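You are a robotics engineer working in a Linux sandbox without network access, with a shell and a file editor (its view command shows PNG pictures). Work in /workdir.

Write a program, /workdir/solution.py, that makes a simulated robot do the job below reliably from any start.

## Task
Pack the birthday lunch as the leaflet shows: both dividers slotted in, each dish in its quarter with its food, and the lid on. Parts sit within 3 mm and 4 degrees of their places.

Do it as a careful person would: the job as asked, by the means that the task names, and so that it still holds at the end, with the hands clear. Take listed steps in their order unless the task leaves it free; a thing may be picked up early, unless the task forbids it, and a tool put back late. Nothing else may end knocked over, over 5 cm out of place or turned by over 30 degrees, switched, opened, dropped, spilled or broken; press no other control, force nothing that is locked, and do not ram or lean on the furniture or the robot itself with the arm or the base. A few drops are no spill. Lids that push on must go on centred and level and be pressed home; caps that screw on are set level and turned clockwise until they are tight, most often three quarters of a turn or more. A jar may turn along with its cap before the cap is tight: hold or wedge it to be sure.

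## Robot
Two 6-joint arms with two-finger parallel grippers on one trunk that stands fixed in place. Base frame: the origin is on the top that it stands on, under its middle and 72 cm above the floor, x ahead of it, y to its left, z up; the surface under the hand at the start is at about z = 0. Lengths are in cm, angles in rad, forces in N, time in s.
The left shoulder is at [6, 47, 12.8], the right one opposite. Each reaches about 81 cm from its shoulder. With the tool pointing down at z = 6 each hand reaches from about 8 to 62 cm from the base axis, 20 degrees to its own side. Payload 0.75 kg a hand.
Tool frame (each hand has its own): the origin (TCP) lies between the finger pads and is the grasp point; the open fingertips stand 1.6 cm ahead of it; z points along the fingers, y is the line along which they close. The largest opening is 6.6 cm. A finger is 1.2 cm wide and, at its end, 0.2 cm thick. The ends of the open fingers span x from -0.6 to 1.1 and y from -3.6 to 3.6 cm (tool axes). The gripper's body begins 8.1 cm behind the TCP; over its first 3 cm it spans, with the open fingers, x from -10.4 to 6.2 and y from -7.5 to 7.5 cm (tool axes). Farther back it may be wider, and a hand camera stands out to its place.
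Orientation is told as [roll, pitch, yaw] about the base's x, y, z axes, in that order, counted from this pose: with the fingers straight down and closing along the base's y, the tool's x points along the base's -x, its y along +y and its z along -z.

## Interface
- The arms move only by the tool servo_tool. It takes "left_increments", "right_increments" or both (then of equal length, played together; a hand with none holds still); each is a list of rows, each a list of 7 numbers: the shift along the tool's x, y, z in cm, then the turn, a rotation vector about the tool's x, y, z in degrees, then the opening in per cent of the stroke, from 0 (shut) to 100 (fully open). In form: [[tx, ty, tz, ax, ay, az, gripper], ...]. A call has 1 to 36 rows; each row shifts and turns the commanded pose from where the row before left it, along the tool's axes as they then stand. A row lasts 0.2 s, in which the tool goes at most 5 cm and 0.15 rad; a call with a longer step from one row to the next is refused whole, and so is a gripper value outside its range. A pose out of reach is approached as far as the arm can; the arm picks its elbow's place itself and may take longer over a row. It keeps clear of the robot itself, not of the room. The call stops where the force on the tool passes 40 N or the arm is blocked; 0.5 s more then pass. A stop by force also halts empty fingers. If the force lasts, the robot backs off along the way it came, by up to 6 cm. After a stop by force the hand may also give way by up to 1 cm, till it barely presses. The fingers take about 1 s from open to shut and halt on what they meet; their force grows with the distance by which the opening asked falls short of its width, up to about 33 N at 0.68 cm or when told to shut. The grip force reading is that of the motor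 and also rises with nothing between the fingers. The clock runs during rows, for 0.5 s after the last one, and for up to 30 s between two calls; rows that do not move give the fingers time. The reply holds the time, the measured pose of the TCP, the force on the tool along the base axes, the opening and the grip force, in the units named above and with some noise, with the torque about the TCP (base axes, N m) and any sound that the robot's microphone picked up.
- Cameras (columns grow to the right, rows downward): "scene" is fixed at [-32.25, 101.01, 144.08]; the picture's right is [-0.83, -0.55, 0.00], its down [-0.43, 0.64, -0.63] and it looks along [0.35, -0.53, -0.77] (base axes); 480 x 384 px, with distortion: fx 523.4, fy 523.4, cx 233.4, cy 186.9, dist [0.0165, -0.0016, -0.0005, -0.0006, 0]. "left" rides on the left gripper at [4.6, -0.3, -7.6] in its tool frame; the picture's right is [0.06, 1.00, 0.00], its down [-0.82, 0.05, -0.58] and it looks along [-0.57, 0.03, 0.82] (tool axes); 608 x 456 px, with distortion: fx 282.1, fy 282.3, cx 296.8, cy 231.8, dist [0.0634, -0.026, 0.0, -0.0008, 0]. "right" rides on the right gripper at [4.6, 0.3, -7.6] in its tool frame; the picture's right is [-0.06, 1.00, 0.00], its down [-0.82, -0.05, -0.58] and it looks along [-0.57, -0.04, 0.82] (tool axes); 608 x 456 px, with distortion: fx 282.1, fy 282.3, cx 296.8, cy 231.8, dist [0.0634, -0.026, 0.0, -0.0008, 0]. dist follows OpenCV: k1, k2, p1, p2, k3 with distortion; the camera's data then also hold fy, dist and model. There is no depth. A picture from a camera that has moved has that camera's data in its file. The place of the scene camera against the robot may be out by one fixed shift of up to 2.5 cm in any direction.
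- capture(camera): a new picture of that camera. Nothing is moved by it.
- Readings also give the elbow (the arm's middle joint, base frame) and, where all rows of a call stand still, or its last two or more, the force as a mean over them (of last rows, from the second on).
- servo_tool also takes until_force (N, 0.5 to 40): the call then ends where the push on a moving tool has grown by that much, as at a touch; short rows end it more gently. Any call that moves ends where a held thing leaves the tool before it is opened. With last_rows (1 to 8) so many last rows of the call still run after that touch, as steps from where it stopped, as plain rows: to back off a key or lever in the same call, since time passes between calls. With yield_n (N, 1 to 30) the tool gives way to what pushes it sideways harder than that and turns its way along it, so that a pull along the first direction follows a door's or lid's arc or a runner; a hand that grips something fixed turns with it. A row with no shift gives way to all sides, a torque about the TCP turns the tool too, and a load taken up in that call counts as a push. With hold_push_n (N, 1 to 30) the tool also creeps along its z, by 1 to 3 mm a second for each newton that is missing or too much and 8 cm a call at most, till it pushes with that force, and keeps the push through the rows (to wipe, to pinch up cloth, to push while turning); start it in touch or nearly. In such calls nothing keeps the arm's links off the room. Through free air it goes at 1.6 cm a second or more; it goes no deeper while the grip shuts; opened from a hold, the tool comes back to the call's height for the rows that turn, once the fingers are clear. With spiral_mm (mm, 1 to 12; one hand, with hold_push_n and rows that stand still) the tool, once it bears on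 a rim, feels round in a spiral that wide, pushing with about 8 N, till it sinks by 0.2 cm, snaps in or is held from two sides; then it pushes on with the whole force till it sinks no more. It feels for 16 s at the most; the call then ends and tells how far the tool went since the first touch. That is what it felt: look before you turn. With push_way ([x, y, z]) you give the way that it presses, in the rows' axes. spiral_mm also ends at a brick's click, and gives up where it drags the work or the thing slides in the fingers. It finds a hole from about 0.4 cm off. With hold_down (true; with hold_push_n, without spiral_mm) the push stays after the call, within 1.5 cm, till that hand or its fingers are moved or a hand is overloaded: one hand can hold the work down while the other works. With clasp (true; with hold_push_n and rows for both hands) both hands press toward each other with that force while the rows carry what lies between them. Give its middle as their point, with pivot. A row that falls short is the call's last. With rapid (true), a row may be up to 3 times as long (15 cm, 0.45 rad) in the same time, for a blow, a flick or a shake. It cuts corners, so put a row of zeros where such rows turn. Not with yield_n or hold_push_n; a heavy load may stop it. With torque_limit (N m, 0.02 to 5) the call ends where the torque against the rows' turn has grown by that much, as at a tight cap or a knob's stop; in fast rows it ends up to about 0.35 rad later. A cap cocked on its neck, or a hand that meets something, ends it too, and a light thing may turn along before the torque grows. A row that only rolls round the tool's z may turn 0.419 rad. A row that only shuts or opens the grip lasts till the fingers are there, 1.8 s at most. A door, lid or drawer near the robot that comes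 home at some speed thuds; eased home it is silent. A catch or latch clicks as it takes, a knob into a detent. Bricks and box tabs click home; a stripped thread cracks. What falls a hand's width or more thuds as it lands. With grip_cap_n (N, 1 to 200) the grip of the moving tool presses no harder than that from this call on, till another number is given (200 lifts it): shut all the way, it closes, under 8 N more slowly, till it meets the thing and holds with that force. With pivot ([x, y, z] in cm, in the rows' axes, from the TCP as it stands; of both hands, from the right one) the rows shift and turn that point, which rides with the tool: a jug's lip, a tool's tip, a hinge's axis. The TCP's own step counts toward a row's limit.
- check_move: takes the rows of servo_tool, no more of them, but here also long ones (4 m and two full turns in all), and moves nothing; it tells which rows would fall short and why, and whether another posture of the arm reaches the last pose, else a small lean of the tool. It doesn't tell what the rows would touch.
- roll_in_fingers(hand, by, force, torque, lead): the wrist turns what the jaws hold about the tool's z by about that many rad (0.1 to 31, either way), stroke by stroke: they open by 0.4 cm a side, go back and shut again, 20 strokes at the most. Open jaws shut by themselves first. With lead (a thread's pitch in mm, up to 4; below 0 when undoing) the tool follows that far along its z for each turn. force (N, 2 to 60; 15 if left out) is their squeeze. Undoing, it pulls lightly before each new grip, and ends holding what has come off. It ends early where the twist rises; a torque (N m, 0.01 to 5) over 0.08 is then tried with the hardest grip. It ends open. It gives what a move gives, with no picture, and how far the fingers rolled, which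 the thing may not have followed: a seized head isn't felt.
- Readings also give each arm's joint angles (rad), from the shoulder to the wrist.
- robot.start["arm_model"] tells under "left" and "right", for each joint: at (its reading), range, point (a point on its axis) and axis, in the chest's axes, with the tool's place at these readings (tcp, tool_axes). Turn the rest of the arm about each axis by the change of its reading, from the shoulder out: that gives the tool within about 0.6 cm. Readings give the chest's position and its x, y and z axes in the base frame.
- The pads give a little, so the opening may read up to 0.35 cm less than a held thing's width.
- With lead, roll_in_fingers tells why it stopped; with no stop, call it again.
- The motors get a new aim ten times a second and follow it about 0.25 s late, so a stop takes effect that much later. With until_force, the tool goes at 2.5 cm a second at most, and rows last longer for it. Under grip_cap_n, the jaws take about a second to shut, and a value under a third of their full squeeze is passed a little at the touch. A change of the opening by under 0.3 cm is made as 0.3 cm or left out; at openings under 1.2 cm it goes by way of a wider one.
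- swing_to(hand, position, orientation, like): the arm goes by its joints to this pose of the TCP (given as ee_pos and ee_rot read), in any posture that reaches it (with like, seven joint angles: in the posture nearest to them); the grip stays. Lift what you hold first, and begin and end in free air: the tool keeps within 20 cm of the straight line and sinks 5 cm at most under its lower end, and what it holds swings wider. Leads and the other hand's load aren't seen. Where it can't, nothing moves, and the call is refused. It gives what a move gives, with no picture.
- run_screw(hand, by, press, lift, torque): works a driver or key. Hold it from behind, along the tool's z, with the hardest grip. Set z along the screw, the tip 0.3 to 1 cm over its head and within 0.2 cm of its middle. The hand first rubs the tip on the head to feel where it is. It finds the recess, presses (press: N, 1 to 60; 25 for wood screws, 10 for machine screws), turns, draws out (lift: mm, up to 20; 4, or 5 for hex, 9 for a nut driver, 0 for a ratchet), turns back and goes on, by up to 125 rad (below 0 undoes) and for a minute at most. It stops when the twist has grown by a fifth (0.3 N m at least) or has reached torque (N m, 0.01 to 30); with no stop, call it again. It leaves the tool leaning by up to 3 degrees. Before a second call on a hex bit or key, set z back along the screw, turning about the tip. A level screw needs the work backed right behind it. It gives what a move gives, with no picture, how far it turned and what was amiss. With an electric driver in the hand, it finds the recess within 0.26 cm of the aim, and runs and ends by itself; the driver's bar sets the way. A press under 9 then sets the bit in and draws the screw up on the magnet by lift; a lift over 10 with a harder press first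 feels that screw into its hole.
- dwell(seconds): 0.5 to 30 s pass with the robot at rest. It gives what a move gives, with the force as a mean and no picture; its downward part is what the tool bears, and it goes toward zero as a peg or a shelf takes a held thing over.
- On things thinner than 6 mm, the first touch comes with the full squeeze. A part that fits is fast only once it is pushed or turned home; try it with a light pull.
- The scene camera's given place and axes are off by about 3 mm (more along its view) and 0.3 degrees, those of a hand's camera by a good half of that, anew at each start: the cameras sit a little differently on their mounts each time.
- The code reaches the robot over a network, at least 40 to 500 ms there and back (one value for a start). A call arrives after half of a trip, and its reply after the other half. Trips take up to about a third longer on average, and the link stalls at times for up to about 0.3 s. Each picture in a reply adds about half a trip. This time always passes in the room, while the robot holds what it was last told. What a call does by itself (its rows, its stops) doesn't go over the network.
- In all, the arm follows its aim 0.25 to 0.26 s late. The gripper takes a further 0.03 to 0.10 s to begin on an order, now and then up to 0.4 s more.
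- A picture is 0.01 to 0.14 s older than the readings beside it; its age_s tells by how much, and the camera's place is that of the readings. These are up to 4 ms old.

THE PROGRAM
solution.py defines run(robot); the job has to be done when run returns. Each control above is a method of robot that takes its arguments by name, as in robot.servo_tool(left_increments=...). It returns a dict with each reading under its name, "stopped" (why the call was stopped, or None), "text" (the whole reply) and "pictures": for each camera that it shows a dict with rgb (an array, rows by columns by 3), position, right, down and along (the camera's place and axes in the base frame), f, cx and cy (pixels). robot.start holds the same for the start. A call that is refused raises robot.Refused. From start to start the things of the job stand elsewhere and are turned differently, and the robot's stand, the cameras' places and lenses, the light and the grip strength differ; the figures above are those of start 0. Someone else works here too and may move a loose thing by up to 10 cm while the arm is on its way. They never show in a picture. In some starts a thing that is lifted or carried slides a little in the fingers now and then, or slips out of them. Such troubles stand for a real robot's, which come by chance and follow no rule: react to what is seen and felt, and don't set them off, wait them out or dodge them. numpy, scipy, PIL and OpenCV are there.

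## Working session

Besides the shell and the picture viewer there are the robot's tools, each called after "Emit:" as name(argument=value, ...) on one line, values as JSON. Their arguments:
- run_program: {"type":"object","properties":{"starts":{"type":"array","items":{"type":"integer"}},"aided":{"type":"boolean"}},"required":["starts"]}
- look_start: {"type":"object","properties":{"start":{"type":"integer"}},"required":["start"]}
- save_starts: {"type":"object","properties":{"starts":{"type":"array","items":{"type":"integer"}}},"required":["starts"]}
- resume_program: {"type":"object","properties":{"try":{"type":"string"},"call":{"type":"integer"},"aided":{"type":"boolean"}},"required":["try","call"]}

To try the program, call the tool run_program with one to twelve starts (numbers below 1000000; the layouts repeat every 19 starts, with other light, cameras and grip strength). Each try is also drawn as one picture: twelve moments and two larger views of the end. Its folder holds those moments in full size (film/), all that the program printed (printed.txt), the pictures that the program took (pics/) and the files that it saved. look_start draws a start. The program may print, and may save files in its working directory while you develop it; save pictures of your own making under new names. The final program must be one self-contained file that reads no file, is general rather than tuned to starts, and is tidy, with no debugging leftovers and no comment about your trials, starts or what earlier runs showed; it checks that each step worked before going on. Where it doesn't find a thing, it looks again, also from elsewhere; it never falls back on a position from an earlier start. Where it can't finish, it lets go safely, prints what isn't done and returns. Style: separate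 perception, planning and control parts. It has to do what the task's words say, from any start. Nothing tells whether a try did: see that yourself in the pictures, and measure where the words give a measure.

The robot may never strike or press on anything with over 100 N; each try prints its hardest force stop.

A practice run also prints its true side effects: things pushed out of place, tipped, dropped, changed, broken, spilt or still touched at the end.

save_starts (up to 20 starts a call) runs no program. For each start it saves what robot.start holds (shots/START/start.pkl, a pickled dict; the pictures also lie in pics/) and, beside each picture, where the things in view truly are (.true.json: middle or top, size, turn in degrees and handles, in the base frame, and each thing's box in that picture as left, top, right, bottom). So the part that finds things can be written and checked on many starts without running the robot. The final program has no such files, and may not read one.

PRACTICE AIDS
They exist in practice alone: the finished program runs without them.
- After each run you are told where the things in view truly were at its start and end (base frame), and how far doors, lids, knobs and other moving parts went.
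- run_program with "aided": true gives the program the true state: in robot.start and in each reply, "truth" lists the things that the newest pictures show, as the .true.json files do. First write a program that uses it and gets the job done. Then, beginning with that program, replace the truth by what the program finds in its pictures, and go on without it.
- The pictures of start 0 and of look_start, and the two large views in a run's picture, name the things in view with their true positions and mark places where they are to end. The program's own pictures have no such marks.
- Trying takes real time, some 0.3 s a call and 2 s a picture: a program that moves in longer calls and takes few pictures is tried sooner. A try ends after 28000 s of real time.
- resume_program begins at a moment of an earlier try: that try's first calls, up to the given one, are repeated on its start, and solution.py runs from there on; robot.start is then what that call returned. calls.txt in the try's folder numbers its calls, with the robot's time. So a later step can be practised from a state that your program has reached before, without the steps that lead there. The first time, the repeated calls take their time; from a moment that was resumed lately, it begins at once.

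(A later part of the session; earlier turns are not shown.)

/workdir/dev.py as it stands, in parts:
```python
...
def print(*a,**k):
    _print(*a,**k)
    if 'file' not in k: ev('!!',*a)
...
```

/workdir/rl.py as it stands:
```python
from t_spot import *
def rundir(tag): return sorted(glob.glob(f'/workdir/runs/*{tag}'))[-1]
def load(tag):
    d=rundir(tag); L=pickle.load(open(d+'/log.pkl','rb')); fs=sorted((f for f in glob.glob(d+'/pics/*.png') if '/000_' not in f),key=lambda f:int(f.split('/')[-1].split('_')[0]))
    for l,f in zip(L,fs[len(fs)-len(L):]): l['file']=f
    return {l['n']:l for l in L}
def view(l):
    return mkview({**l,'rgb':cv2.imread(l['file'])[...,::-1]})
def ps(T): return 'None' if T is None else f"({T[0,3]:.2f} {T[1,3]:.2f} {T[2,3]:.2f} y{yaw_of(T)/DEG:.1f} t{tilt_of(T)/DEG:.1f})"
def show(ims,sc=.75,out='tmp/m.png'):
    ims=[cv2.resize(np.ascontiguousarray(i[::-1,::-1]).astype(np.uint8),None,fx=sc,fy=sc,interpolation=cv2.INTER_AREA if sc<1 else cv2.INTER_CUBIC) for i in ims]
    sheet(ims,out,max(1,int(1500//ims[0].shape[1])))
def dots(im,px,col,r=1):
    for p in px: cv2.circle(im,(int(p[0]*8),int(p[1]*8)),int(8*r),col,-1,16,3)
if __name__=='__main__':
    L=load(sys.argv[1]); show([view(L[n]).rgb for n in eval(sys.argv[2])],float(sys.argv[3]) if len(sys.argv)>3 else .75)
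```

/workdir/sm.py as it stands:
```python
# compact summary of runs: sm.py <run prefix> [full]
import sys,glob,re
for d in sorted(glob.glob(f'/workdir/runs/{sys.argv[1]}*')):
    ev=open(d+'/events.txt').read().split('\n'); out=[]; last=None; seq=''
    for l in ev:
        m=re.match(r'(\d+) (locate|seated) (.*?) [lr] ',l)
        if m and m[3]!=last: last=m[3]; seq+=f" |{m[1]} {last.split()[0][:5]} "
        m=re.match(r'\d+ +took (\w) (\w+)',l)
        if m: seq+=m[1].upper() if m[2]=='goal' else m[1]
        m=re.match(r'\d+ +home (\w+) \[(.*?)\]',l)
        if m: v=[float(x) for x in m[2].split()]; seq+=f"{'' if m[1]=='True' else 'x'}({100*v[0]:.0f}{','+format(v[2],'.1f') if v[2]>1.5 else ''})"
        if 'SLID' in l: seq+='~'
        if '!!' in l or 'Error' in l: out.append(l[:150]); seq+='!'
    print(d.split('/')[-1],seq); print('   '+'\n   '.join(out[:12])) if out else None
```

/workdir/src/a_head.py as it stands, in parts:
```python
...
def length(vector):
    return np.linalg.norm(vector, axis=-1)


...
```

Emit:
run_program(starts=[138,139,144,146,147,149,151,136,148,135,141,134], aided=true)

```text
start 138: the program ran to its end; ended at 968 s after 607 calls; force stops 0; side effects: none; picture: runs/035_start138/film.png
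truly, at the start (base frame, cm): lacquer lunch case middle [28.0, -5.0, 2.8], turned -90.0 degrees; long divider middle [28.3, -24.8, 2.8], turned 1.0 degrees; short divider middle [28.3, -29.2, 2.8], turned 1.0 degrees; blue oblong dish middle [44.2, 30.3, 1.8], turned -102.0 degrees; green oblong dish middle [41.6, 18.1, 1.8], turned -102.0 degrees; white round dish middle [35.4, 28.1, 2.2], turned -102.0 degrees; pink round dish middle [32.8, 15.8, 2.2], turned -102.0 degrees; grilled salmon piece middle [25.3, 39.0, 1.8], turned -178.0 degrees; omelette slice middle [16.4, 36.3, 1.2], turned 128.0 degrees; omelette slice middle [15.3, 19.2, 1.2], turned -83.0 degrees; simmered pumpkin piece middle [32.0, 36.5, 2.3], turned -102.0 degrees; moulded rice middle [28.5, 22.6, 2.4], turned -102.0 degrees; lacquer lid middle [30.5, -43.5, 1.5], turned 0.0 degrees; cypress serving board middle [33.0, 24.5, 0.4], turned -102.0 degrees; divider stand middle [28.3, -27.0, 1.0], turned 1.0 degrees; birthday lunch leaflet middle [55.9, -5.3, 13.3], turned -91.0 degrees
truly, at the end (base frame, cm): lacquer lunch case middle [28.1, -5.4, 2.8], turned -90.0 degrees; simmered pumpkin piece middle [32.8, -11.2, 2.5], turned 90.0 degrees; lacquer lid middle [28.2, -5.3, 6.4], turned 90.0 degrees; divider stand middle [28.3, -27.0, 1.0], turned 0.0 degrees; cypress serving board middle [33.0, 24.5, 0.4], turned -102.0 degrees
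packed
calls 607 t 968.0

start 139: the program ran to its end; ended at 1342 s after 792 calls; force stops 0; side effects: none; picture: runs/035_start139/film.png
truly, at the start (base frame, cm): lacquer lunch case middle [26.7, -16.5, 2.8], turned -95.0 degrees; long divider middle [29.3, -35.5, 2.8], turned 0.0 degrees; short divider middle [29.3, -39.9, 2.8], turned 0.0 degrees; blue oblong dish middle [44.2, 20.3, 1.8], turned -102.0 degrees; green oblong dish middle [41.6, 8.1, 1.8], turned -102.0 degrees; white round dish middle [35.4, 18.1, 2.2], turned -102.0 degrees; pink round dish middle [32.8, 5.8, 2.2], turned -102.0 degrees; grilled salmon piece middle [25.5, 24.8, 1.8], turned -102.0 degrees; omelette slice middle [13.2, 31.8, 1.2], turned -141.0 degrees; omelette slice middle [17.3, 17.3, 1.2], turned 22.0 degrees; simmered pumpkin piece middle [32.0, 26.5, 2.3], turned -102.0 degrees; moulded rice middle [28.5, 12.6, 2.4], turned -102.0 degrees; lacquer lid middle [30.5, -53.5, 1.5], turned 0.0 degrees; cypress serving board middle [33.0, 14.5, 0.4], turned -102.0 degrees; birthday lunch leaflet middle [56.9, -16.1, 13.3], turned -92.0 degrees; divider stand middle [29.3, -37.7, 1.0], turned 0.0 degrees
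truly, at the end (base frame, cm): lacquer lunch case middle [35.1, -15.3, 2.8], turned -94.0 degrees; simmered pumpkin piece middle [39.4, -21.5, 2.5], turned 85.0 degrees; lacquer lid middle [35.2, -15.2, 6.4], turned 86.0 degrees; divider stand middle [29.3, -37.8, 1.0], turned -1.0 degrees; cypress serving board middle [33.0, 14.5, 0.4], turned -102.0 degrees; birthday lunch leaflet middle [56.9, -16.1, 13.3], turned -92.0 degrees
blue dish: the left arm stopped: stopped in row 8 (left hand): the held thing left the tool; the commanded pose is now the measured one
The blue dish slipped out of the fingers.
blue dish: the fingers closed on 0.0 cm instead of the blue dish
blue dish: the blue dish is not where it was seen
packed
calls 792 t 1341.5

start 144: the program ran to its end; ended at 1245 s after 664 calls; force stops 0; side effects: none; picture: runs/035_start144/film.png
truly, at the start (base frame, cm): lacquer lunch case middle [27.5, 4.3, 2.8], turned -91.0 degrees; long divider middle [29.5, -15.0, 2.8], turned 0.0 degrees; short divider middle [29.5, -19.4, 2.8], turned 0.0 degrees; blue oblong dish middle [44.2, 40.3, 1.8], turned -102.0 degrees; green oblong dish middle [41.6, 28.1, 1.8], turned -102.0 degrees; white round dish middle [35.4, 38.1, 2.2], turned -102.0 degrees; pink round dish middle [32.8, 25.9, 2.2], turned -102.0 degrees; grilled salmon piece middle [25.5, 44.8, 1.8], turned -102.0 degrees; omelette slice middle [23.6, 36.0, 2.0], turned -102.0 degrees; omelette slice middle [14.6, 31.8, 1.2], turned -119.0 degrees; simmered pumpkin piece middle [32.0, 46.5, 2.3], turned -102.0 degrees; moulded rice middle [28.5, 32.6, 2.4], turned -102.0 degrees; lacquer lid middle [30.5, -33.5, 1.5], turned 0.0 degrees; cypress serving board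 middle [33.0, 34.5, 0.4], turned -102.0 degrees; divider stand middle [29.5, -17.2, 1.0], turned 0.0 degrees
truly, at the end (base frame, cm): lacquer lunch case middle [27.5, 3.9, 2.8], turned -91.0 degrees; long divider middle [27.5, 3.9, 2.6], turned 89.0 degrees; short divider middle [27.5, 4.0, 2.6], turned 179.0 degrees; blue oblong dish middle [32.3, 9.5, 1.6], turned 88.0 degrees; green oblong dish middle [22.6, -1.9, 1.6], turned 89.0 degrees; white round dish middle [32.2, -2.0, 2.0], turned 152.0 degrees; pink round dish middle [22.8, 9.8, 2.0], turned 176.0 degrees; grilled salmon piece middle [32.3, 9.5, 2.0], turned -89.0 degrees; omelette slice middle [22.6, 0.1, 2.2], turned -91.0 degrees; omelette slice middle [22.6, -3.9, 2.2], turned -91.0 degrees; simmered pumpkin piece middle [32.2, -2.0, 2.5], turned -92.0 degrees; moulded rice middle [22.9, 9.8, 2.6], turned -20.0 degrees; lacquer lid middle [27.4, 3.9, 6.4], turned 89.0 degrees; cypress serving board middle [33.0, 34.5, 0.4], turned -102.0 degrees; divider stand middle [29.5, -17.3, 1.0], turned 0.0 degrees
white dish: the white dish is no longer where it was
white dish: the white dish lies elsewhere than it was seen
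white dish: the white dish is no longer where it was
pumpkin: the left arm stopped: stopped in row 8 (left hand): the held thing left the tool; the commanded pose is now the measured one
The pumpkin slipped out of the fingers.
packed
calls 664 t 1244.7

start 146: the program ran to its end; ended at 1284 s after 746 calls; force stops 0; side effects: none; picture: runs/035_start146/film.png
truly, at the start (base frame, cm): lacquer lunch case middle [26.8, -18.6, 2.8], turned -87.0 degrees; long divider middle [29.3, -35.4, 2.8], turned -3.0 degrees; short divider middle [29.1, -39.8, 2.8], turned -3.0 degrees; blue oblong dish middle [44.2, 20.3, 1.8], turned -102.0 degrees; green oblong dish middle [41.6, 8.1, 1.8], turned -102.0 degrees; white round dish middle [35.4, 18.1, 2.2], turned -102.0 degrees; pink round dish middle [32.8, 5.8, 2.2], turned -102.0 degrees; grilled salmon piece middle [27.4, 26.9, 1.8], turned -105.0 degrees; omelette slice middle [23.6, 16.0, 2.0], turned -102.0 degrees; omelette slice middle [11.5, 14.1, 1.2], turned 131.0 degrees; simmered pumpkin piece middle [35.5, 30.7, 1.5], turned 67.0 degrees; moulded rice middle [28.5, 12.6, 2.4], turned -102.0 degrees; lacquer lid middle [30.5, -53.5, 1.5], turned 0.0 degrees; cypress serving board middle [33.0, 14.5, 0.4], turned -102.0 degrees; divider stand middle [29.2, -37.6, 1.0], turned -3.0 degrees; birthday lunch leaflet middle [57.0, -15.4, 13.3], turned -88.0 degrees
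truly, at the end (base frame, cm): lacquer lunch case middle [26.9, -18.5, 2.8], turned -87.0 degrees; long divider middle [26.9, -18.5, 2.6], turned 93.0 degrees; short divider middle [26.9, -18.6, 2.6], turned 3.0 degrees; blue oblong dish middle [31.4, -12.4, 1.6], turned 93.0 degrees; green oblong dish middle [22.6, -24.5, 1.6], turned -88.0 degrees; pink round dish middle [21.8, -12.9, 2.0], turned -176.0 degrees; grilled salmon piece middle [31.3, -12.5, 2.0], turned -85.0 degrees; omelette slice middle [22.5, -22.5, 2.2], turned -87.0 degrees; simmered pumpkin piece middle [31.8, -24.1, 2.5], turned 3.0 degrees; moulded rice middle [21.8, -12.9, 2.6], turned -159.0 degrees; lacquer lid middle [26.9, -18.6, 6.4], turned 93.0 degrees; divider stand middle [29.2, -37.6, 1.0], turned -3.0 degrees; cypress serving board middle [33.0, 14.5, 0.4], turned -102.0 degrees; birthday lunch leaflet middle [57.0, -15.4, 13.3], turned -88.0 degrees
pink dish: the pink dish is not where it was seen
white dish: the left arm stopped: stopped in row 1 (left hand): the held thing left the tool; the commanded pose is now the measured one
The white dish slipped out of the fingers.
pumpkin: the left arm stopped: stopped in row 14 (left hand): the held thing left the tool; the commanded pose is now the measured one
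The pumpkin slipped out of the fingers.
packed
calls 746 t 1283.8

start 147: the program ran to its end; ended at 855 s after 605 calls; force stops 0; side effects: none; picture: runs/035_start147/film.png
truly, at the start (base frame, cm): lacquer lunch case middle [28.0, -5.0, 2.8], turned -90.0 degrees; long divider middle [29.3, -26.2, 2.8], turned -1.0 degrees; short divider middle [29.2, -30.6, 2.8], turned -1.0 degrees; blue oblong dish middle [44.2, 30.3, 1.8], turned -102.0 degrees; green oblong dish middle [41.6, 18.1, 1.8], turned -102.0 degrees; white round dish middle [35.0, 30.0, 2.2], turned -4.0 degrees; pink round dish middle [32.8, 15.8, 2.2], turned -102.0 degrees; grilled salmon piece middle [28.5, 37.5, 1.8], turned -116.0 degrees; omelette slice middle [23.6, 26.0, 2.0], turned -102.0 degrees; omelette slice middle [18.1, 17.8, 2.0], turned -180.0 degrees; simmered pumpkin piece middle [21.5, 17.4, 2.3], turned 94.0 degrees; moulded rice middle [28.5, 22.6, 2.4], turned -102.0 degrees; lacquer lid middle [30.5, -43.5, 1.5], turned 0.0 degrees; cypress serving board middle [33.0, 24.5, 0.4], turned -102.0 degrees; divider stand middle [29.3, -28.4, 1.0], turned -1.0 degrees; birthday lunch leaflet middle [55.8, -6.3, 13.3], turned -91.0 degrees
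truly, at the end (base frame, cm): lacquer lunch case middle [28.0, -5.2, 2.8], turned -90.0 degrees; long divider middle [28.0, -5.2, 2.6], turned -90.0 degrees; pink round dish middle [23.4, 0.6, 2.0], turned 162.0 degrees; simmered pumpkin piece middle [32.7, -10.8, 2.5], turned 180.0 degrees; moulded rice middle [23.4, 0.6, 2.6], turned 127.0 degrees; lacquer lid middle [28.0, -5.2, 6.4], turned 90.0 degrees; divider stand middle [29.3, -28.5, 1.0], turned -1.0 degrees; cypress serving board middle [33.0, 24.5, 0.4], turned -102.0 degrees
packed
calls 605 t 854.5

start 149: the program ran to its end; ended at 990 s after 693 calls; force stops 0; side effects: none; picture: runs/035_start149/film.png
truly, at the start (base frame, cm): lacquer lunch case middle [28.0, -5.0, 2.8], turned -90.0 degrees; long divider middle [29.5, -25.0, 2.8], turned 0.0 degrees; short divider middle [29.5, -29.4, 2.8], turned 0.0 degrees; blue oblong dish middle [44.2, 30.3, 1.8], turned -102.0 degrees; green oblong dish middle [41.6, 18.1, 1.8], turned -102.0 degrees; white round dish middle [35.4, 28.1, 2.2], turned -102.0 degrees; pink round dish middle [32.8, 15.8, 2.2], turned -102.0 degrees; grilled salmon piece middle [25.5, 34.8, 1.8], turned -102.0 degrees; omelette slice middle [23.6, 26.0, 2.0], turned -102.0 degrees; omelette slice middle [9.7, 21.0, 1.2], turned 135.0 degrees; simmered pumpkin piece middle [32.0, 36.5, 2.3], turned -102.0 degrees; moulded rice middle [21.6, 20.0, 2.4], turned 100.0 degrees; lacquer lid middle [30.5, -43.5, 1.5], turned 0.0 degrees; birthday lunch leaflet middle [55.5, -5.0, 13.3], turned -90.0 degrees; cypress serving board middle [33.0, 24.5, 0.4], turned -102.0 degrees; divider stand middle [29.5, -27.2, 1.0], turned 0.0 degrees
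truly, at the end (base frame, cm): lacquer lunch case middle [27.9, -5.0, 2.8], turned -90.0 degrees; simmered pumpkin piece middle [32.7, -10.8, 2.5], turned 90.0 degrees; lacquer lid middle [28.0, -5.0, 6.4], turned 90.0 degrees; divider stand middle [29.5, -27.2, 1.0], turned -1.0 degrees; cypress serving board middle [33.0, 24.5, 0.4], turned -102.0 degrees
pink dish: the pink dish is not where it was seen
green dish: the right arm stopped: stopped in row 5 (right hand): the held thing left the tool; the commanded pose is now the measured one
The green dish slipped out of the fingers.
blue dish: the left arm stopped: stopped in row 5 (left hand): the held thing left the tool; the commanded pose is now the measured one
The blue dish slipped out of the fingers.
blue dish: the left arm stopped: stopped in row 5 (left hand): the held thing left the tool; the commanded pose is now the measured one
The blue dish slipped out of the fingers.
pumpkin: the left arm stopped: stopped in row 7 (left hand): the held thing left the tool; the commanded pose is now the measured one
The pumpkin slipped out of the fingers.
packed
calls 693 t 990.1

start 151: the program ran to its end; ended at 895 s after 641 calls; force stops 1, the hardest at 43 N; side effects: none; picture: runs/035_start151/film.png
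truly, at the start (base frame, cm): lacquer lunch case middle [28.0, -15.0, 2.8], turned -90.0 degrees; long divider middle [29.5, -35.0, 2.8], turned 0.0 degrees; short divider middle [29.5, -39.4, 2.8], turned 0.0 degrees; blue oblong dish middle [44.2, 20.3, 1.8], turned -102.0 degrees; green oblong dish middle [41.6, 8.1, 1.8], turned -102.0 degrees; white round dish middle [35.4, 18.1, 2.2], turned -102.0 degrees; pink round dish middle [32.8, 5.8, 2.2], turned -102.0 degrees; grilled salmon piece middle [25.5, 24.8, 1.8], turned -102.0 degrees; omelette slice middle [16.2, 28.5, 1.2], turned -55.0 degrees; omelette slice middle [10.4, 14.7, 1.2], turned -60.0 degrees; simmered pumpkin piece middle [34.9, 31.1, 1.5], turned 97.0 degrees; moulded rice middle [28.5, 12.6, 2.4], turned -102.0 degrees; lacquer lid middle [30.5, -53.5, 1.5], turned 0.0 degrees; cypress serving board middle [33.0, 14.5, 0.4], turned -102.0 degrees; divider stand middle [29.5, -37.2, 1.0], turned 0.0 degrees; birthday lunch leaflet middle [55.9, -16.5, 13.3], turned -89.0 degrees
truly, at the end (base frame, cm): lacquer lunch case middle [28.0, -15.1, 2.8], turned -90.0 degrees; simmered pumpkin piece middle [32.8, -20.9, 2.5], turned 1.0 degrees; lacquer lid middle [28.0, -15.2, 6.4], turned 90.0 degrees; divider stand middle [29.5, -37.2, 1.0], turned 0.0 degrees; cypress serving board middle [33.0, 14.5, 0.4], turned -102.0 degrees; birthday lunch leaflet middle [55.9, -16.5, 13.3], turned -89.0 degrees
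short divider: the short divider is no longer where it was
green dish: the green dish lies elsewhere than it was seen
omelette: the right arm stopped: stopped in row 1 (right hand): the force on the tool passed its limit at 43 N (the readings are from after the stop); the commanded pose is now the measured one
packed
calls 641 t 895.1

start 136: the program ran to its end; ended at 1012 s after 707 calls; force stops 0; side effects: none; picture: runs/035_start136/film.png
truly, at the start (base frame, cm): lacquer lunch case middle [26.9, -1.0, 2.8], turned -94.0 degrees; long divider middle [29.5, -20.0, 2.8], turned 0.0 degrees; short divider middle [29.5, -24.4, 2.8], turned 0.0 degrees; blue oblong dish middle [45.0, 35.6, 1.8], turned -104.0 degrees; green oblong dish middle [42.0, 23.5, 1.8], turned -104.0 degrees; white round dish middle [36.2, 33.6, 2.2], turned -104.0 degrees; pink round dish middle [33.2, 21.5, 2.2], turned -104.0 degrees; grilled salmon piece middle [30.4, 41.5, 1.8], turned 93.0 degrees; omelette slice middle [24.3, 31.9, 2.0], turned -104.0 degrees; omelette slice middle [16.1, 20.0, 1.7], turned -120.0 degrees; simmered pumpkin piece middle [38.3, 46.8, 1.5], turned -11.0 degrees; moulded rice middle [29.1, 28.3, 2.4], turned -104.0 degrees; lacquer lid middle [30.5, -38.5, 1.5], turned 0.0 degrees; birthday lunch leaflet middle [57.1, -0.4, 13.3], turned -91.0 degrees; divider stand middle [29.5, -22.2, 1.0], turned 0.0 degrees; cypress serving board middle [33.7, 30.1, 0.4], turned -104.0 degrees
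truly, at the end (base frame, cm): lacquer lunch case middle [26.9, -1.3, 2.8], turned -94.0 degrees; long divider middle [26.9, -1.3, 2.6], turned -94.0 degrees; short divider middle [26.9, -1.3, 2.6], turned -4.0 degrees; blue oblong dish middle [32.0, 4.2, 1.6], turned -95.0 degrees; green oblong dish middle [21.7, -6.8, 1.6], turned 87.0 degrees; white round dish middle [31.2, -7.4, 2.0], turned 147.0 degrees; pink round dish middle [22.6, 4.8, 2.0], turned 97.0 degrees; grilled salmon piece middle [32.0, 4.1, 2.0], turned -93.0 degrees; omelette slice middle [22.0, -4.9, 2.2], turned -94.0 degrees; omelette slice middle [21.7, -8.9, 2.2], turned -94.0 degrees; simmered pumpkin piece middle [31.1, -7.4, 2.5], turned 176.0 degrees; moulded rice middle [22.6, 4.7, 2.6], turned -22.0 degrees; lacquer lid middle [26.9, -1.3, 6.4], turned 86.0 degrees; cypress serving board middle [33.7, 30.1, 0.4], turned -104.0 degrees; divider stand middle [29.5, -22.3, 1.0], turned 0.0 degrees
blue dish: the blue dish is no longer where it was
blue dish: the blue dish lies elsewhere than it was seen
packed
calls 707 t 1011.6

start 148: the program ran to its end; ended at 1216 s after 713 calls; force stops 0; side effects: none; picture: runs/035_start148/film.png
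truly, at the start (base frame, cm): lacquer lunch case middle [26.5, -6.8, 2.8], turned -93.0 degrees; long divider middle [29.5, -25.0, 2.8], turned 0.0 degrees; short divider middle [29.5, -29.4, 2.8], turned 0.0 degrees; blue oblong dish middle [44.2, 30.3, 1.8], turned -102.0 degrees; green oblong dish middle [41.6, 18.1, 1.8], turned -102.0 degrees; white round dish middle [35.4, 28.1, 2.2], turned -102.0 degrees; pink round dish middle [32.8, 15.8, 2.2], turned -102.0 degrees; grilled salmon piece middle [27.3, 37.6, 1.8], turned 14.0 degrees; omelette slice middle [15.5, 32.1, 1.2], turned 95.0 degrees; omelette slice middle [20.3, 28.5, 2.0], turned 85.0 degrees; simmered pumpkin piece middle [34.0, 42.7, 1.5], turned -9.0 degrees; moulded rice middle [28.5, 22.6, 2.4], turned -102.0 degrees; lacquer lid middle [30.5, -43.5, 1.5], turned 0.0 degrees; birthday lunch leaflet middle [56.2, -10.2, 13.3], turned -93.0 degrees; divider stand middle [29.5, -27.2, 1.0], turned 0.0 degrees; cypress serving board middle [33.0, 24.5, 0.4], turned -102.0 degrees
truly, at the end (base frame, cm): lacquer lunch case middle [26.4, -7.1, 2.8], turned -93.0 degrees; long divider middle [26.5, -7.0, 2.6], turned -93.0 degrees; short divider middle [26.4, -7.1, 2.6], turned -3.0 degrees; blue oblong dish middle [31.5, -1.5, 1.6], turned -95.0 degrees; green oblong dish middle [21.4, -12.5, 1.6], turned 87.0 degrees; white round dish middle [30.8, -13.0, 2.0], turned 171.0 degrees; pink round dish middle [22.1, -1.0, 2.0], turned 169.0 degrees; grilled salmon piece middle [31.5, -1.5, 2.0], turned -93.0 degrees; omelette slice middle [21.2, -14.5, 2.2], turned -94.0 degrees; omelette slice middle [21.5, -10.6, 2.2], turned -93.0 degrees; simmered pumpkin piece middle [30.7, -13.2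, 2.5], turned -93.0 degrees; moulded rice middle [22.0, -0.9, 2.6], turned -21.0 degrees; lacquer lid middle [26.5, -7.1, 6.4], turned 87.0 degrees; divider stand middle [29.4, -27.5, 1.0], turned 0.0 degrees; cypress serving board middle [33.0, 24.5, 0.4], turned -102.0 degrees; birthday lunch leaflet middle [56.2, -10.2, 13.3], turned -93.0 degrees
blue dish: the left arm stopped: stopped in row 24 (left hand): the held thing left the tool; the commanded pose is now the measured one
The blue dish slipped out of the fingers.
blue dish: the blue dish is not where it was seen
packed
calls 713 t 1216.1

start 135: the program ran to its end; ended at 1059 s after 744 calls; force stops 0; side effects: none; picture: runs/035_start135/film.png
truly, at the start (base frame, cm): lacquer lunch case middle [26.8, -6.1, 2.8], turned -93.0 degrees; long divider middle [29.5, -25.0, 2.8], turned 0.0 degrees; short divider middle [29.5, -29.4, 2.8], turned 0.0 degrees; blue oblong dish middle [44.2, 30.3, 1.8], turned -102.0 degrees; green oblong dish middle [41.6, 18.1, 1.8], turned -102.0 degrees; white round dish middle [35.4, 28.1, 2.2], turned -102.0 degrees; pink round dish middle [32.8, 15.8, 2.2], turned -102.0 degrees; grilled salmon piece middle [24.8, 41.4, 1.7], turned -40.0 degrees; omelette slice middle [23.6, 26.0, 2.0], turned -102.0 degrees; omelette slice middle [16.5, 15.8, 1.7], turned -42.0 degrees; simmered pumpkin piece middle [36.5, 35.7, 2.3], turned 51.0 degrees; moulded rice middle [28.5, 22.6, 2.4], turned -102.0 degrees; lacquer lid middle [30.5, -43.5, 1.5], turned 0.0 degrees; cypress serving board middle [33.0, 24.5, 0.4], turned -102.0 degrees; birthday lunch leaflet middle [55.5, -5.0, 13.3], turned -90.0 degrees; divider stand middle [29.5,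 -27.2, 1.0], turned 0.0 degrees
truly, at the end (base frame, cm): lacquer lunch case middle [26.8, -6.4, 2.8], turned -93.0 degrees; simmered pumpkin piece middle [31.2, -12.4, 2.5], turned 177.0 degrees; lacquer lid middle [26.8, -6.4, 6.4], turned 87.0 degrees; divider stand middle [29.5, -27.3, 1.0], turned 0.0 degrees; cypress serving board middle [33.0, 24.5, 0.4], turned -102.0 degrees
short divider: the short divider is not where it was seen
omelette: the omelette is not where it was seen
packed
calls 744 t 1058.5

start 141: the program ran to its end; ended at 867 s after 555 calls; force stops 0; side effects: none; picture: runs/035_start141/film.png
truly, at the start (base frame, cm): lacquer lunch case middle [28.0, 15.0, 2.8], turned -90.0 degrees; long divider middle [28.0, -4.9, 2.8], turned -4.0 degrees; short divider middle [27.7, -9.3, 2.8], turned -4.0 degrees; blue oblong dish middle [44.2, 50.3, 1.8], turned -102.0 degrees; green oblong dish middle [41.6, 38.1, 1.8], turned -102.0 degrees; white round dish middle [35.4, 48.1, 2.2], turned -102.0 degrees; pink round dish middle [32.8, 35.9, 2.2], turned -102.0 degrees; grilled salmon piece middle [25.5, 54.8, 1.8], turned -102.0 degrees; omelette slice middle [18.3, 58.7, 1.2], turned -108.0 degrees; omelette slice middle [15.4, 33.6, 1.6], turned -157.0 degrees; simmered pumpkin piece middle [36.0, 55.7, 2.3], turned 103.0 degrees; moulded rice middle [25.1, 46.9, 2.4], turned -41.0 degrees; lacquer lid middle [30.5, -23.5, 1.5], turned 0.0 degrees; cypress serving board middle [33.0, 44.5, 0.4], turned -102.0 degrees; birthday lunch leaflet middle [56.9, 15.3, 13.3], turned -90.0 degrees
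truly, at the end (base frame, cm): lacquer lunch case middle [27.9, 15.4, 2.8], turned -90.0 degrees; lacquer lid middle [28.0, 15.5, 6.4], turned 90.0 degrees; cypress serving board middle [33.0, 44.5, 0.4], turned -102.0 degrees; divider stand middle [27.8, -7.3, 1.0], turned -4.0 degrees; birthday lunch leaflet middle [56.9, 15.3, 13.3], turned -90.0 degrees
packed
calls 555 t 866.8

start 134: the program ran to its end; ended at 921 s after 635 calls; force stops 0; side effects: none; picture: runs/035_start134/film.png
truly, at the start (base frame, cm): lacquer lunch case middle [26.6, -18.3, 2.8], turned -95.0 degrees; long divider middle [28.4, -34.9, 2.8], turned 1.0 degrees; short divider middle [28.5, -39.3, 2.8], turned 1.0 degrees; blue oblong dish middle [44.2, 20.3, 1.8], turned -102.0 degrees; green oblong dish middle [41.6, 8.1, 1.8], turned -102.0 degrees; white round dish middle [35.4, 18.1, 2.2], turned -102.0 degrees; pink round dish middle [32.8, 5.8, 2.2], turned -102.0 degrees; grilled salmon piece middle [25.5, 24.8, 1.8], turned -102.0 degrees; omelette slice middle [23.0, 26.9, 2.0], turned 169.0 degrees; omelette slice middle [8.9, 4.2, 1.2], turned 155.0 degrees; simmered pumpkin piece middle [37.1, 24.2, 2.3], turned 166.0 degrees; moulded rice middle [28.5, 12.6, 2.4], turned -102.0 degrees; lacquer lid middle [30.5, -53.5, 1.5], turned 0.0 degrees; cypress serving board middle [33.0, 14.5, 0.4], turned -102.0 degrees; divider stand middle [28.5, -37.1, 1.0], turned 1.0 degrees; birthday lunch leaflet middle [56.8, -15.8, 13.3], turned -91.0 degrees
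truly, at the end (base frame, cm): lacquer lunch case middle [20.4, -14.3, 2.8], turned -96.0 degrees; long divider middle [20.4, -14.3, 2.6], turned 84.0 degrees; short divider middle [20.4, -14.4, 2.6], turned -6.0 degrees; blue oblong dish middle [25.6, -9.1, 1.6], turned 82.0 degrees; white round dish middle [24.4, -20.6, 2.0], turned 162.0 degrees; pink round dish middle [16.2, -8.0, 2.0], turned -49.0 degrees; grilled salmon piece middle [25.7, -9.0, 2.0], turned -94.0 degrees; omelette slice middle [15.4, -17.7, 2.2], turned -96.0 degrees; omelette slice middle [15.0, -21.6, 2.2], turned -96.0 degrees; simmered pumpkin piece middle [24.6, -20.7, 2.5], turned 84.0 degrees; lacquer lid middle [20.4, -14.4, 6.4], turned 84.0 degrees; divider stand middle [28.5, -37.1, 1.0], turned 1.0 degrees; cypress serving board middle [33.0, 14.5, 0.4], turned -102.0 degrees; birthday lunch leaflet middle [56.8, -15.8, 13.3], turned -91.0 degrees
short divider: the right arm stopped: stopped in row 5 (right hand): the held thing left the tool; the commanded pose is now the measured one
The short divider slipped out of the fingers.
green dish: the left arm stopped: stopped in row 1 (left hand): the held thing left the tool; the commanded pose is now the measured one
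The green dish slipped out of the fingers.
packed
calls 635 t 921.2
```

```bash
cd /workdir && ./py sm.py 035 | grep -v "^   " | cut -c1-520; ./py acc.py 035 2>&1 | tail -9 | cut -c1-170
```

```text
035_start134  |39 long R(2) |78 short !!R(3) |130 pink L(9) |159 white lR(13) |221 green l!!Rx(3,2.6)R(10,1.6) |311 blue L~(13,1.9) |346 omele R(10)lR(10) |442 salmo L(11) |480 rice L(18) |508 pumpk lR(17) |567 pink (10) |571 white (10) |575 green (10) |579 blue (15,2.1) |583 omele (12)(8) |591 salmo (12) |595 rice (15) |599 pumpk (19) |604 lid R(16)
035_start135  |39 long R(2) |73 short !R(1) |119 pink L(3) |162 white lR(0) |231 green L(8,2.1) |279 blue L(6,1.9) |315 omele l!R(6)L~x(46,3.6)Rx(20)R(11) |503 salmo Lx(21)L(17) |581 rice L(5) |615 pumpk lR(7) |675 pink (3) |679 white (1) |683 green (6,1.9) |687 blue (8,1.9) |692 omele (8)(8) |700 salmo (18) |704 rice (7) |708 pumpk (7) |713 lid R(11)
035_start136  |37 long R(4) |75 short R(9) |116 pink Lx(19)L(8) |165 white L(10) |197 green L(16) |228 blue !!L~(7) |276 omele L~(17)L~(15) |352 salmo Lx(27)L(14) |415 rice L(10) |450 pumpk Lx(79)Rx(38)R(10) |554 pink (7) |558 white x(34)R(3) |584 green (13) |588 blue (7) |592 omele (15)(17) |600 salmo (12) |604 rice (11) |608 pumpk x(37)R(13) |641 pink (7) |645 white (3) |649 green (16) |653 blue (6) |657 omele (16)(17) |665 salmo (12) |669 rice (11) |673 pumpk (13) |678 lid R(11)
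035_start138  |39 long R(1) |76 short R(3) |114 pink L(8) |143 white lR(3) |193 green L~x(21,2.9)R(15) |275 blue L~x(23)L(7) |345 omele L(18)L(18) |433 salmo L(11) |461 rice L(15) |488 pumpk lR(7) |540 pink (11) |544 white (3) |548 green (16) |552 blue (9) |556 omele (11)(16) |564 salmo (10) |568 rice (15) |572 pumpk (7) |577 lid R(13)
035_start139  |39 long R(3) |79 short R(3) |113 pink R(3) |149 white lR(4) |210 green lR(5) |286 blue l~!!!!R~(7) |393 omele lR(8)lR(17) |511 salmo lR(16) |576 rice L(7) |609 pumpk lR(11) |660 pink (4) |664 white (8) |668 green (5) |672 blue (15) |676 omele (11,1.7)(18) |684 salmo x(28)R(18) |717 rice (9) |721 pumpk (17) |725 pink (5) |729 white (6) |733 green (4) |737 blue (18) |741 omele (11)(17) |749 salmo (19) |753 rice (13) |757 pumpk (10) |761 lid R(21)
035_start141  |38 long L(8) |75 short L(6) |118 pink L(9) |147 white L(5) |174 green L(6) |208 blue L(7) |241 omele L~(15)L~x(24,1.9)L(15) |356 salmo L(12) |384 rice L(16) |427 pumpk Lx(30)L(13) |482 pink (9) |487 white (4) |491 green (6) |495 blue (6) |499 omele (11)(12) |507 salmo (10) |511 rice (15) |515 pumpk (16) |521 lid R(5)
035_start144  |39 long R(10) |75 short R(8) |115 pink L(11) |145 white !!!L(6) |197 green L~~(13) |230 blue L(16) |261 omele L~(16)L(12) |338 salmo Lx(54)Lx(19)Lx(26)Lx(23)Lx(29)L(20,1.6) |508 rice L(6) |541 pumpk L!!L(8) |593 pink (10) |598 white (7) |603 green (14) |607 blue (15) |611 omele (18)(17) |619 salmo (20,1.6) |623 rice (7) |627 pumpk (9) |633 lid R(6)
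035_start146  |33 long R(2) |120 short R(4) |153 pink !R(10) |191 white l!!lR(5) |259 green lR(5) |315 blue l~R~(10) |371 omele R~x(36,5.6)R~(17)l~R~x(23)R(13) |500 salmo L(12) |536 rice L(7) |566 pumpk l!!Rx(50,4.6)R~(17) |672 pink (10) |676 white (4) |680 green (5) |684 blue (9) |688 omele (17)(14) |696 salmo (8) |700 rice (7) |704 pumpk (18) |708 lid R(10)
035_start147  |39 long R(10) |71 short R(2) |106 pink L(15) |139 white Lx(27)R(5) |204 green Lx(22,1.6)R(2) |276 blue L(7) |315 omele lR(12)L(17) |405 salmo L(11) |435 rice L(10) |469 pumpk lR(17) |529 pink (7) |533 white (7) |537 green (4) |541 blue (1) |546 omele (10)(18) |554 salmo (5) |558 rice (7) |562 pumpk (16) |567 lid R(10)
035_start148  |39 long R(2) |77 short R(1) |118 pink L(3) |154 white lR(4) |215 green Lx(13,2.5)R(4) |293 blue L~!!!L~(8,2.1) |359 omele lR(14)L(7) |462 salmo L(5) |496 rice L(11) |536 pumpk Lx(20,1.6)R(6) |637 pink (1) |641 white (13) |645 green (5) |649 blue (6,2.0) |653 omele (15)(8) |661 salmo (4) |665 rice (12) |669 pumpk (15) |674 lid R(5)
035_start149  |39 long R(3) |79 short R(1) |118 pink !L(11) |151 white Lx(32)R(7) |221 green L~~x(10,2.3)!!x(127,2.9)R~(1) |317 blue !!!!L(6) |388 omele lR(14)L~~(3) |474 salmo L(6) |501 rice L(14) |529 pumpk l!!lRx(25,1.6)R(10) |627 pink (10) |631 white (12) |635 green (1) |639 blue (7) |643 omele (14)(2) |651 salmo (8) |655 rice (12) |659 pumpk (15) |663 lid R(11)
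035_start151  |37 long R(5) |74 short !R(4) |117 pink R(2) |147 white lR~(9) |199 green !lR~(12) |260 blue L~x(28,2.5)R~~(2) |328 omele R~~!R~~(7)lR~(18) |466 salmo L(10) |496 rice L(6) |527 pumpk lR(9) |576 pink (2) |580 white (9) |584 green (12) |588 blue (1) |592 omele (8,2.4)(16) |600 salmo (3) |604 rice (4) |608 pumpk (8) |612 lid R(14)
blue dish  (-5.8, 4.7) n28 meas-true [0.02 0.03] sd [0.05 0.06] | placed n14 med [-0.01  0.01] sd [0.07 0.1 ] | final rms 0.11 top [0.14 0.15 0.17]
green dish (5.8, -4.7) n32 meas-true [ 0.   -0.02] sd [0.06 0.06] | placed n17 med [0.05 0.01] sd [0.08 0.1 ] | final rms 0.12 top [0.14 0.15 0.17]
omelette   (3.8, -4.7) n30 meas-true [0.01 0.  ] sd [0.05 0.04] | placed n16 med [0.02 0.04] sd [0.12 0.1 ] | final rms 0.12 top [0.14 0.17 0.19]
omelette   (7.8, -4.7) n27 meas-true [ 0. -0.] sd [0.06 0.07] | placed n13 med [0.   0.01] sd [0.1  0.11] | final rms 0.15 top [0.17 0.21 0.26]
pink dish  (-5.8, -4.7) n27 meas-true [-0.01  0.01] sd [0.05 0.06] | placed n13 med [ 0.02 -0.04] sd [0.07 0.07] | final rms 0.10 top [0.11 0.11 0.19]
pumpkin    (5.8, 4.7) n33 meas-true [ 0.02 -0.01] sd [0.04 0.05] | placed n19 med [0.01 0.  ] sd [0.21 0.15] | final rms 0.09 top [0.11 0.14 0.15]
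rice       (-5.8, -4.7) n26 meas-true [-0.03  0.01] sd [0.05 0.06] | placed n12 med [-0.01 -0.03] sd [0.09 0.07] | final rms 0.12 top [0.15 0.18 0.19]
salmon     (-5.8, 4.7) n34 meas-true [0.02 0.02] sd [0.05 0.05] | placed n20 med [ 0.03 -0.04] sd [0.16 0.06] | final rms 0.09 top [0.12 0.15 0.16]
white dish (5.8, 4.7) n29 meas-true [ 0.04 -0.02] sd [0.05 0.06] | placed n15 med [-0.06 -0.04] sd [0.09 0.08] | final rms 0.13 top [0.15 0.21 0.22]
```

```bash
cd /workdir && cat > tmp/t.py <<'EOF'
from rl import *
for tag in ('035_start139','035_start134'):
    L=load(tag); last=None
    for n in sorted(L):
        c=[t for t in L[n]['truth'] or [] if 'lunch case' in t['name']]
        if c:
            p=np.array(c[0]['centre'][:2])
            if last is not None and length(p-last[1])>0.5: print(tag,'case moved between calls',last[0],n,last[1],p)
            last=n,p
EOF
./py tmp/t.py; n=$(grep -n "force on the tool" runs/035_start151/events.txt | cut -d: -f1); sed -n "$((n-9)),$((n+6))p" runs/035_start151/events.txt | cut -c1-170; grep "blue dish" runs/035_start139/events.txt | cut -c1-150 | head -14
```

```text
035_start139 case moved between calls 21 23 [ 26.7 -16.5] [ 35.4 -15.2]
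035_start134 case moved between calls 31 35 [ 26.6 -18.3] [ 20.4 -14.3]
286 locate blue dish l 0.81/0.82 (43.89 20.17 0.79 y77.7 t0.0) true(44.2 20.3 0.8 y-102.0 t0)
302 !! blue dish: the left arm stopped: stopped in row 8 (left hand): the held thing left the tool; the commanded pose is now the measured one
303 !! The blue dish slipped out of the fingers.
306 locate blue dish l 0.67/1.00 (30.33 11.22 1.16 y40.1 t29.0) true(31.1 10.7 0.7 y-139.0 t48)
312 locate blue dish r 0.54/0.82 (30.50 11.55 1.36 y41.0 t28.8) true(31.1 10.7 0.7 y-139.0 t48)
329 !! blue dish: the fingers closed on 0.0 cm instead of the blue dish
336 locate blue dish r None
336 !! blue dish: the blue dish is not where it was seen
340 locate blue dish l 0.70/1.00 (29.73 12.20 1.58 y38.7 t43.9) true(30.8 11.4 0.6 y-141.0 t63)
347 locate blue dish r 0.51/0.84 (29.67 12.42 2.32 y38.3 t46.6) true(30.8 11.4 0.6 y-141.0 t63)
386 locate blue dish r 0.76/0.82 (39.99 -9.93 0.60 y86.6 t0.0) true(40.3 -9.8 0.6 y-93.0 t0)
672 locate blue dish r 0.68/0.92 (39.91 -9.78 0.60 y86.7 t0.1) true(40.3 -9.8 0.6 y-93.0 t0)
737 locate blue dish r 0.73/0.92 (39.99 -9.71 0.59 y86.9 t0.0) true(40.3 -9.8 0.6 y-93.0 t0)bash: 10
25
108
205: arithmetic syntax error in expression (error token is "25
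108
205")
```

```bash
cd /workdir && ls && grep -n '!!' runs/035_start151/events.txt | tail; grep -n "force on the tool" runs/035_start151/*.txt | tail
```

```text
acc.py
acc2.py
build.sh
crops.py
dev.py
dev_common.py
devlib.py
dz.py
e1.py
e2.py
e3.py
e4.py
e5.py
e6.py
ed.py
errm.py
fingfit.py
fitshape.py
fric.py
full.py
held.py
ih.py
kin_dev.py
leaf.py
lev.py
mont.py
moves.py
ov.py
pics
pnp.py
py
rect.py
rl.py
runs
shapes0.py
shots
sm.py
solution.py
sr.py
src
start0
t_cal.py
t_cross.py
t_in.py
t_marks.py
t_plan.py
t_re.py
t_spot.py
tmp
tri.py
x1.py
x2.py
x3.py
x4.py
x5.py
x6.py
16:80 !! short divider: the short divider is no longer where it was
58:199 !! green dish: the green dish lies elsewhere than it was seen
108:354 !! omelette: the right arm stopped: stopped in row 1 (right hand): the force on the tool passed its limit at 43 N (the readings are from after the stop); the commanded pose is now the measured one
runs/035_start151/events.txt:10:63   pressed (27.66 -15.43 0.66 y90.5 t0.5) [-0.9, -1.4, -1.5] stopped in row 12 (right hand): the force on the tool changed by as much as was asked; the commanded pose now lies on the row's line, as far along as the tool got
runs/035_start151/events.txt:25:106   pressed (27.71 -15.22 0.70 y0.2 t0.2) [-1.2, -1.2, -0.9] stopped in row 11 (right hand): the force on the tool changed by as much as was asked; the commanded pose now lies on the row's line, as far along as the tool got
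runs/035_start151/events.txt:108:354 !! omelette: the right arm stopped: stopped in row 1 (right hand): the force on the tool passed its limit at 43 N (the readings are from after the stop); the commanded pose is now the measured one
runs/035_start151/events.txt:205:633   pressed (27.57 -15.25 4.99 y90.7 t0.1) [0.3, 0.2, -3.4] stopped in row 3 (right hand): the force on the tool changed by as much as was asked; the commanded pose now lies on the row's line, as far along as the tool got
runs/035_start151/printed.txt:3:omelette: the right arm stopped: stopped in row 1 (right hand): the force on the tool passed its limit at 43 N (the readings are from after the stop); the commanded pose is now the measured one
runs/035_start151/texts.txt:63:63 servo_tool right t=116.8 pos=[27.78, -13.08, 3.34] F=[-0.9, -1.4, -1.5] w=0.4 ff=27.1 | right joints allow a turn about the tool's z of: [3.665, -2.443] stopped in row 12 (right hand): the force on the tool changed by as much as was asked; the commanded pose now lies on the row's line, as far along as the tool got
runs/035_start151/texts.txt:106:106 servo_tool right t=181.1 pos=[30.63, -14.89, 3.42] F=[-1.2, -1.2, -0.9] w=0.4 ff=26.3 | right joints allow a turn about the tool's z of: [2.094, -3.84] stopped in row 11 (right hand): the force on the tool changed by as much as was asked; the commanded pose now lies on the row's line, as far along as the tool got
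runs/035_start151/texts.txt:354:354 servo_tool right t=519.8 pos=[24.07, -23.4, 4.86] F=[-0.4, -0.4, 0.5] w=3.63 ff=4.1 | right joints allow a turn about the tool's z of: [2.094, -4.014] stops so far: 1, the hardest at 43 N stopped in row 1 (right hand): the force on the tool passed its limit at 43 N (the readings are from after the stop); the commanded pose is now the measured one
runs/035_start151/texts.txt:633:633 servo_tool right t=881.0 pos=[27.73, -14.63, 8.23] F=[0.3, 0.2, -3.4] w=1.55 ff=27.2 | right joints allow a turn about the tool's z of: [3.665, -2.269] stops so far: 1, the hardest at 43 N stopped in row 3 (right hand): the force on the tool changed by as much as was asked; the commanded pose now lies on the row's line, as far along as the tool got
```

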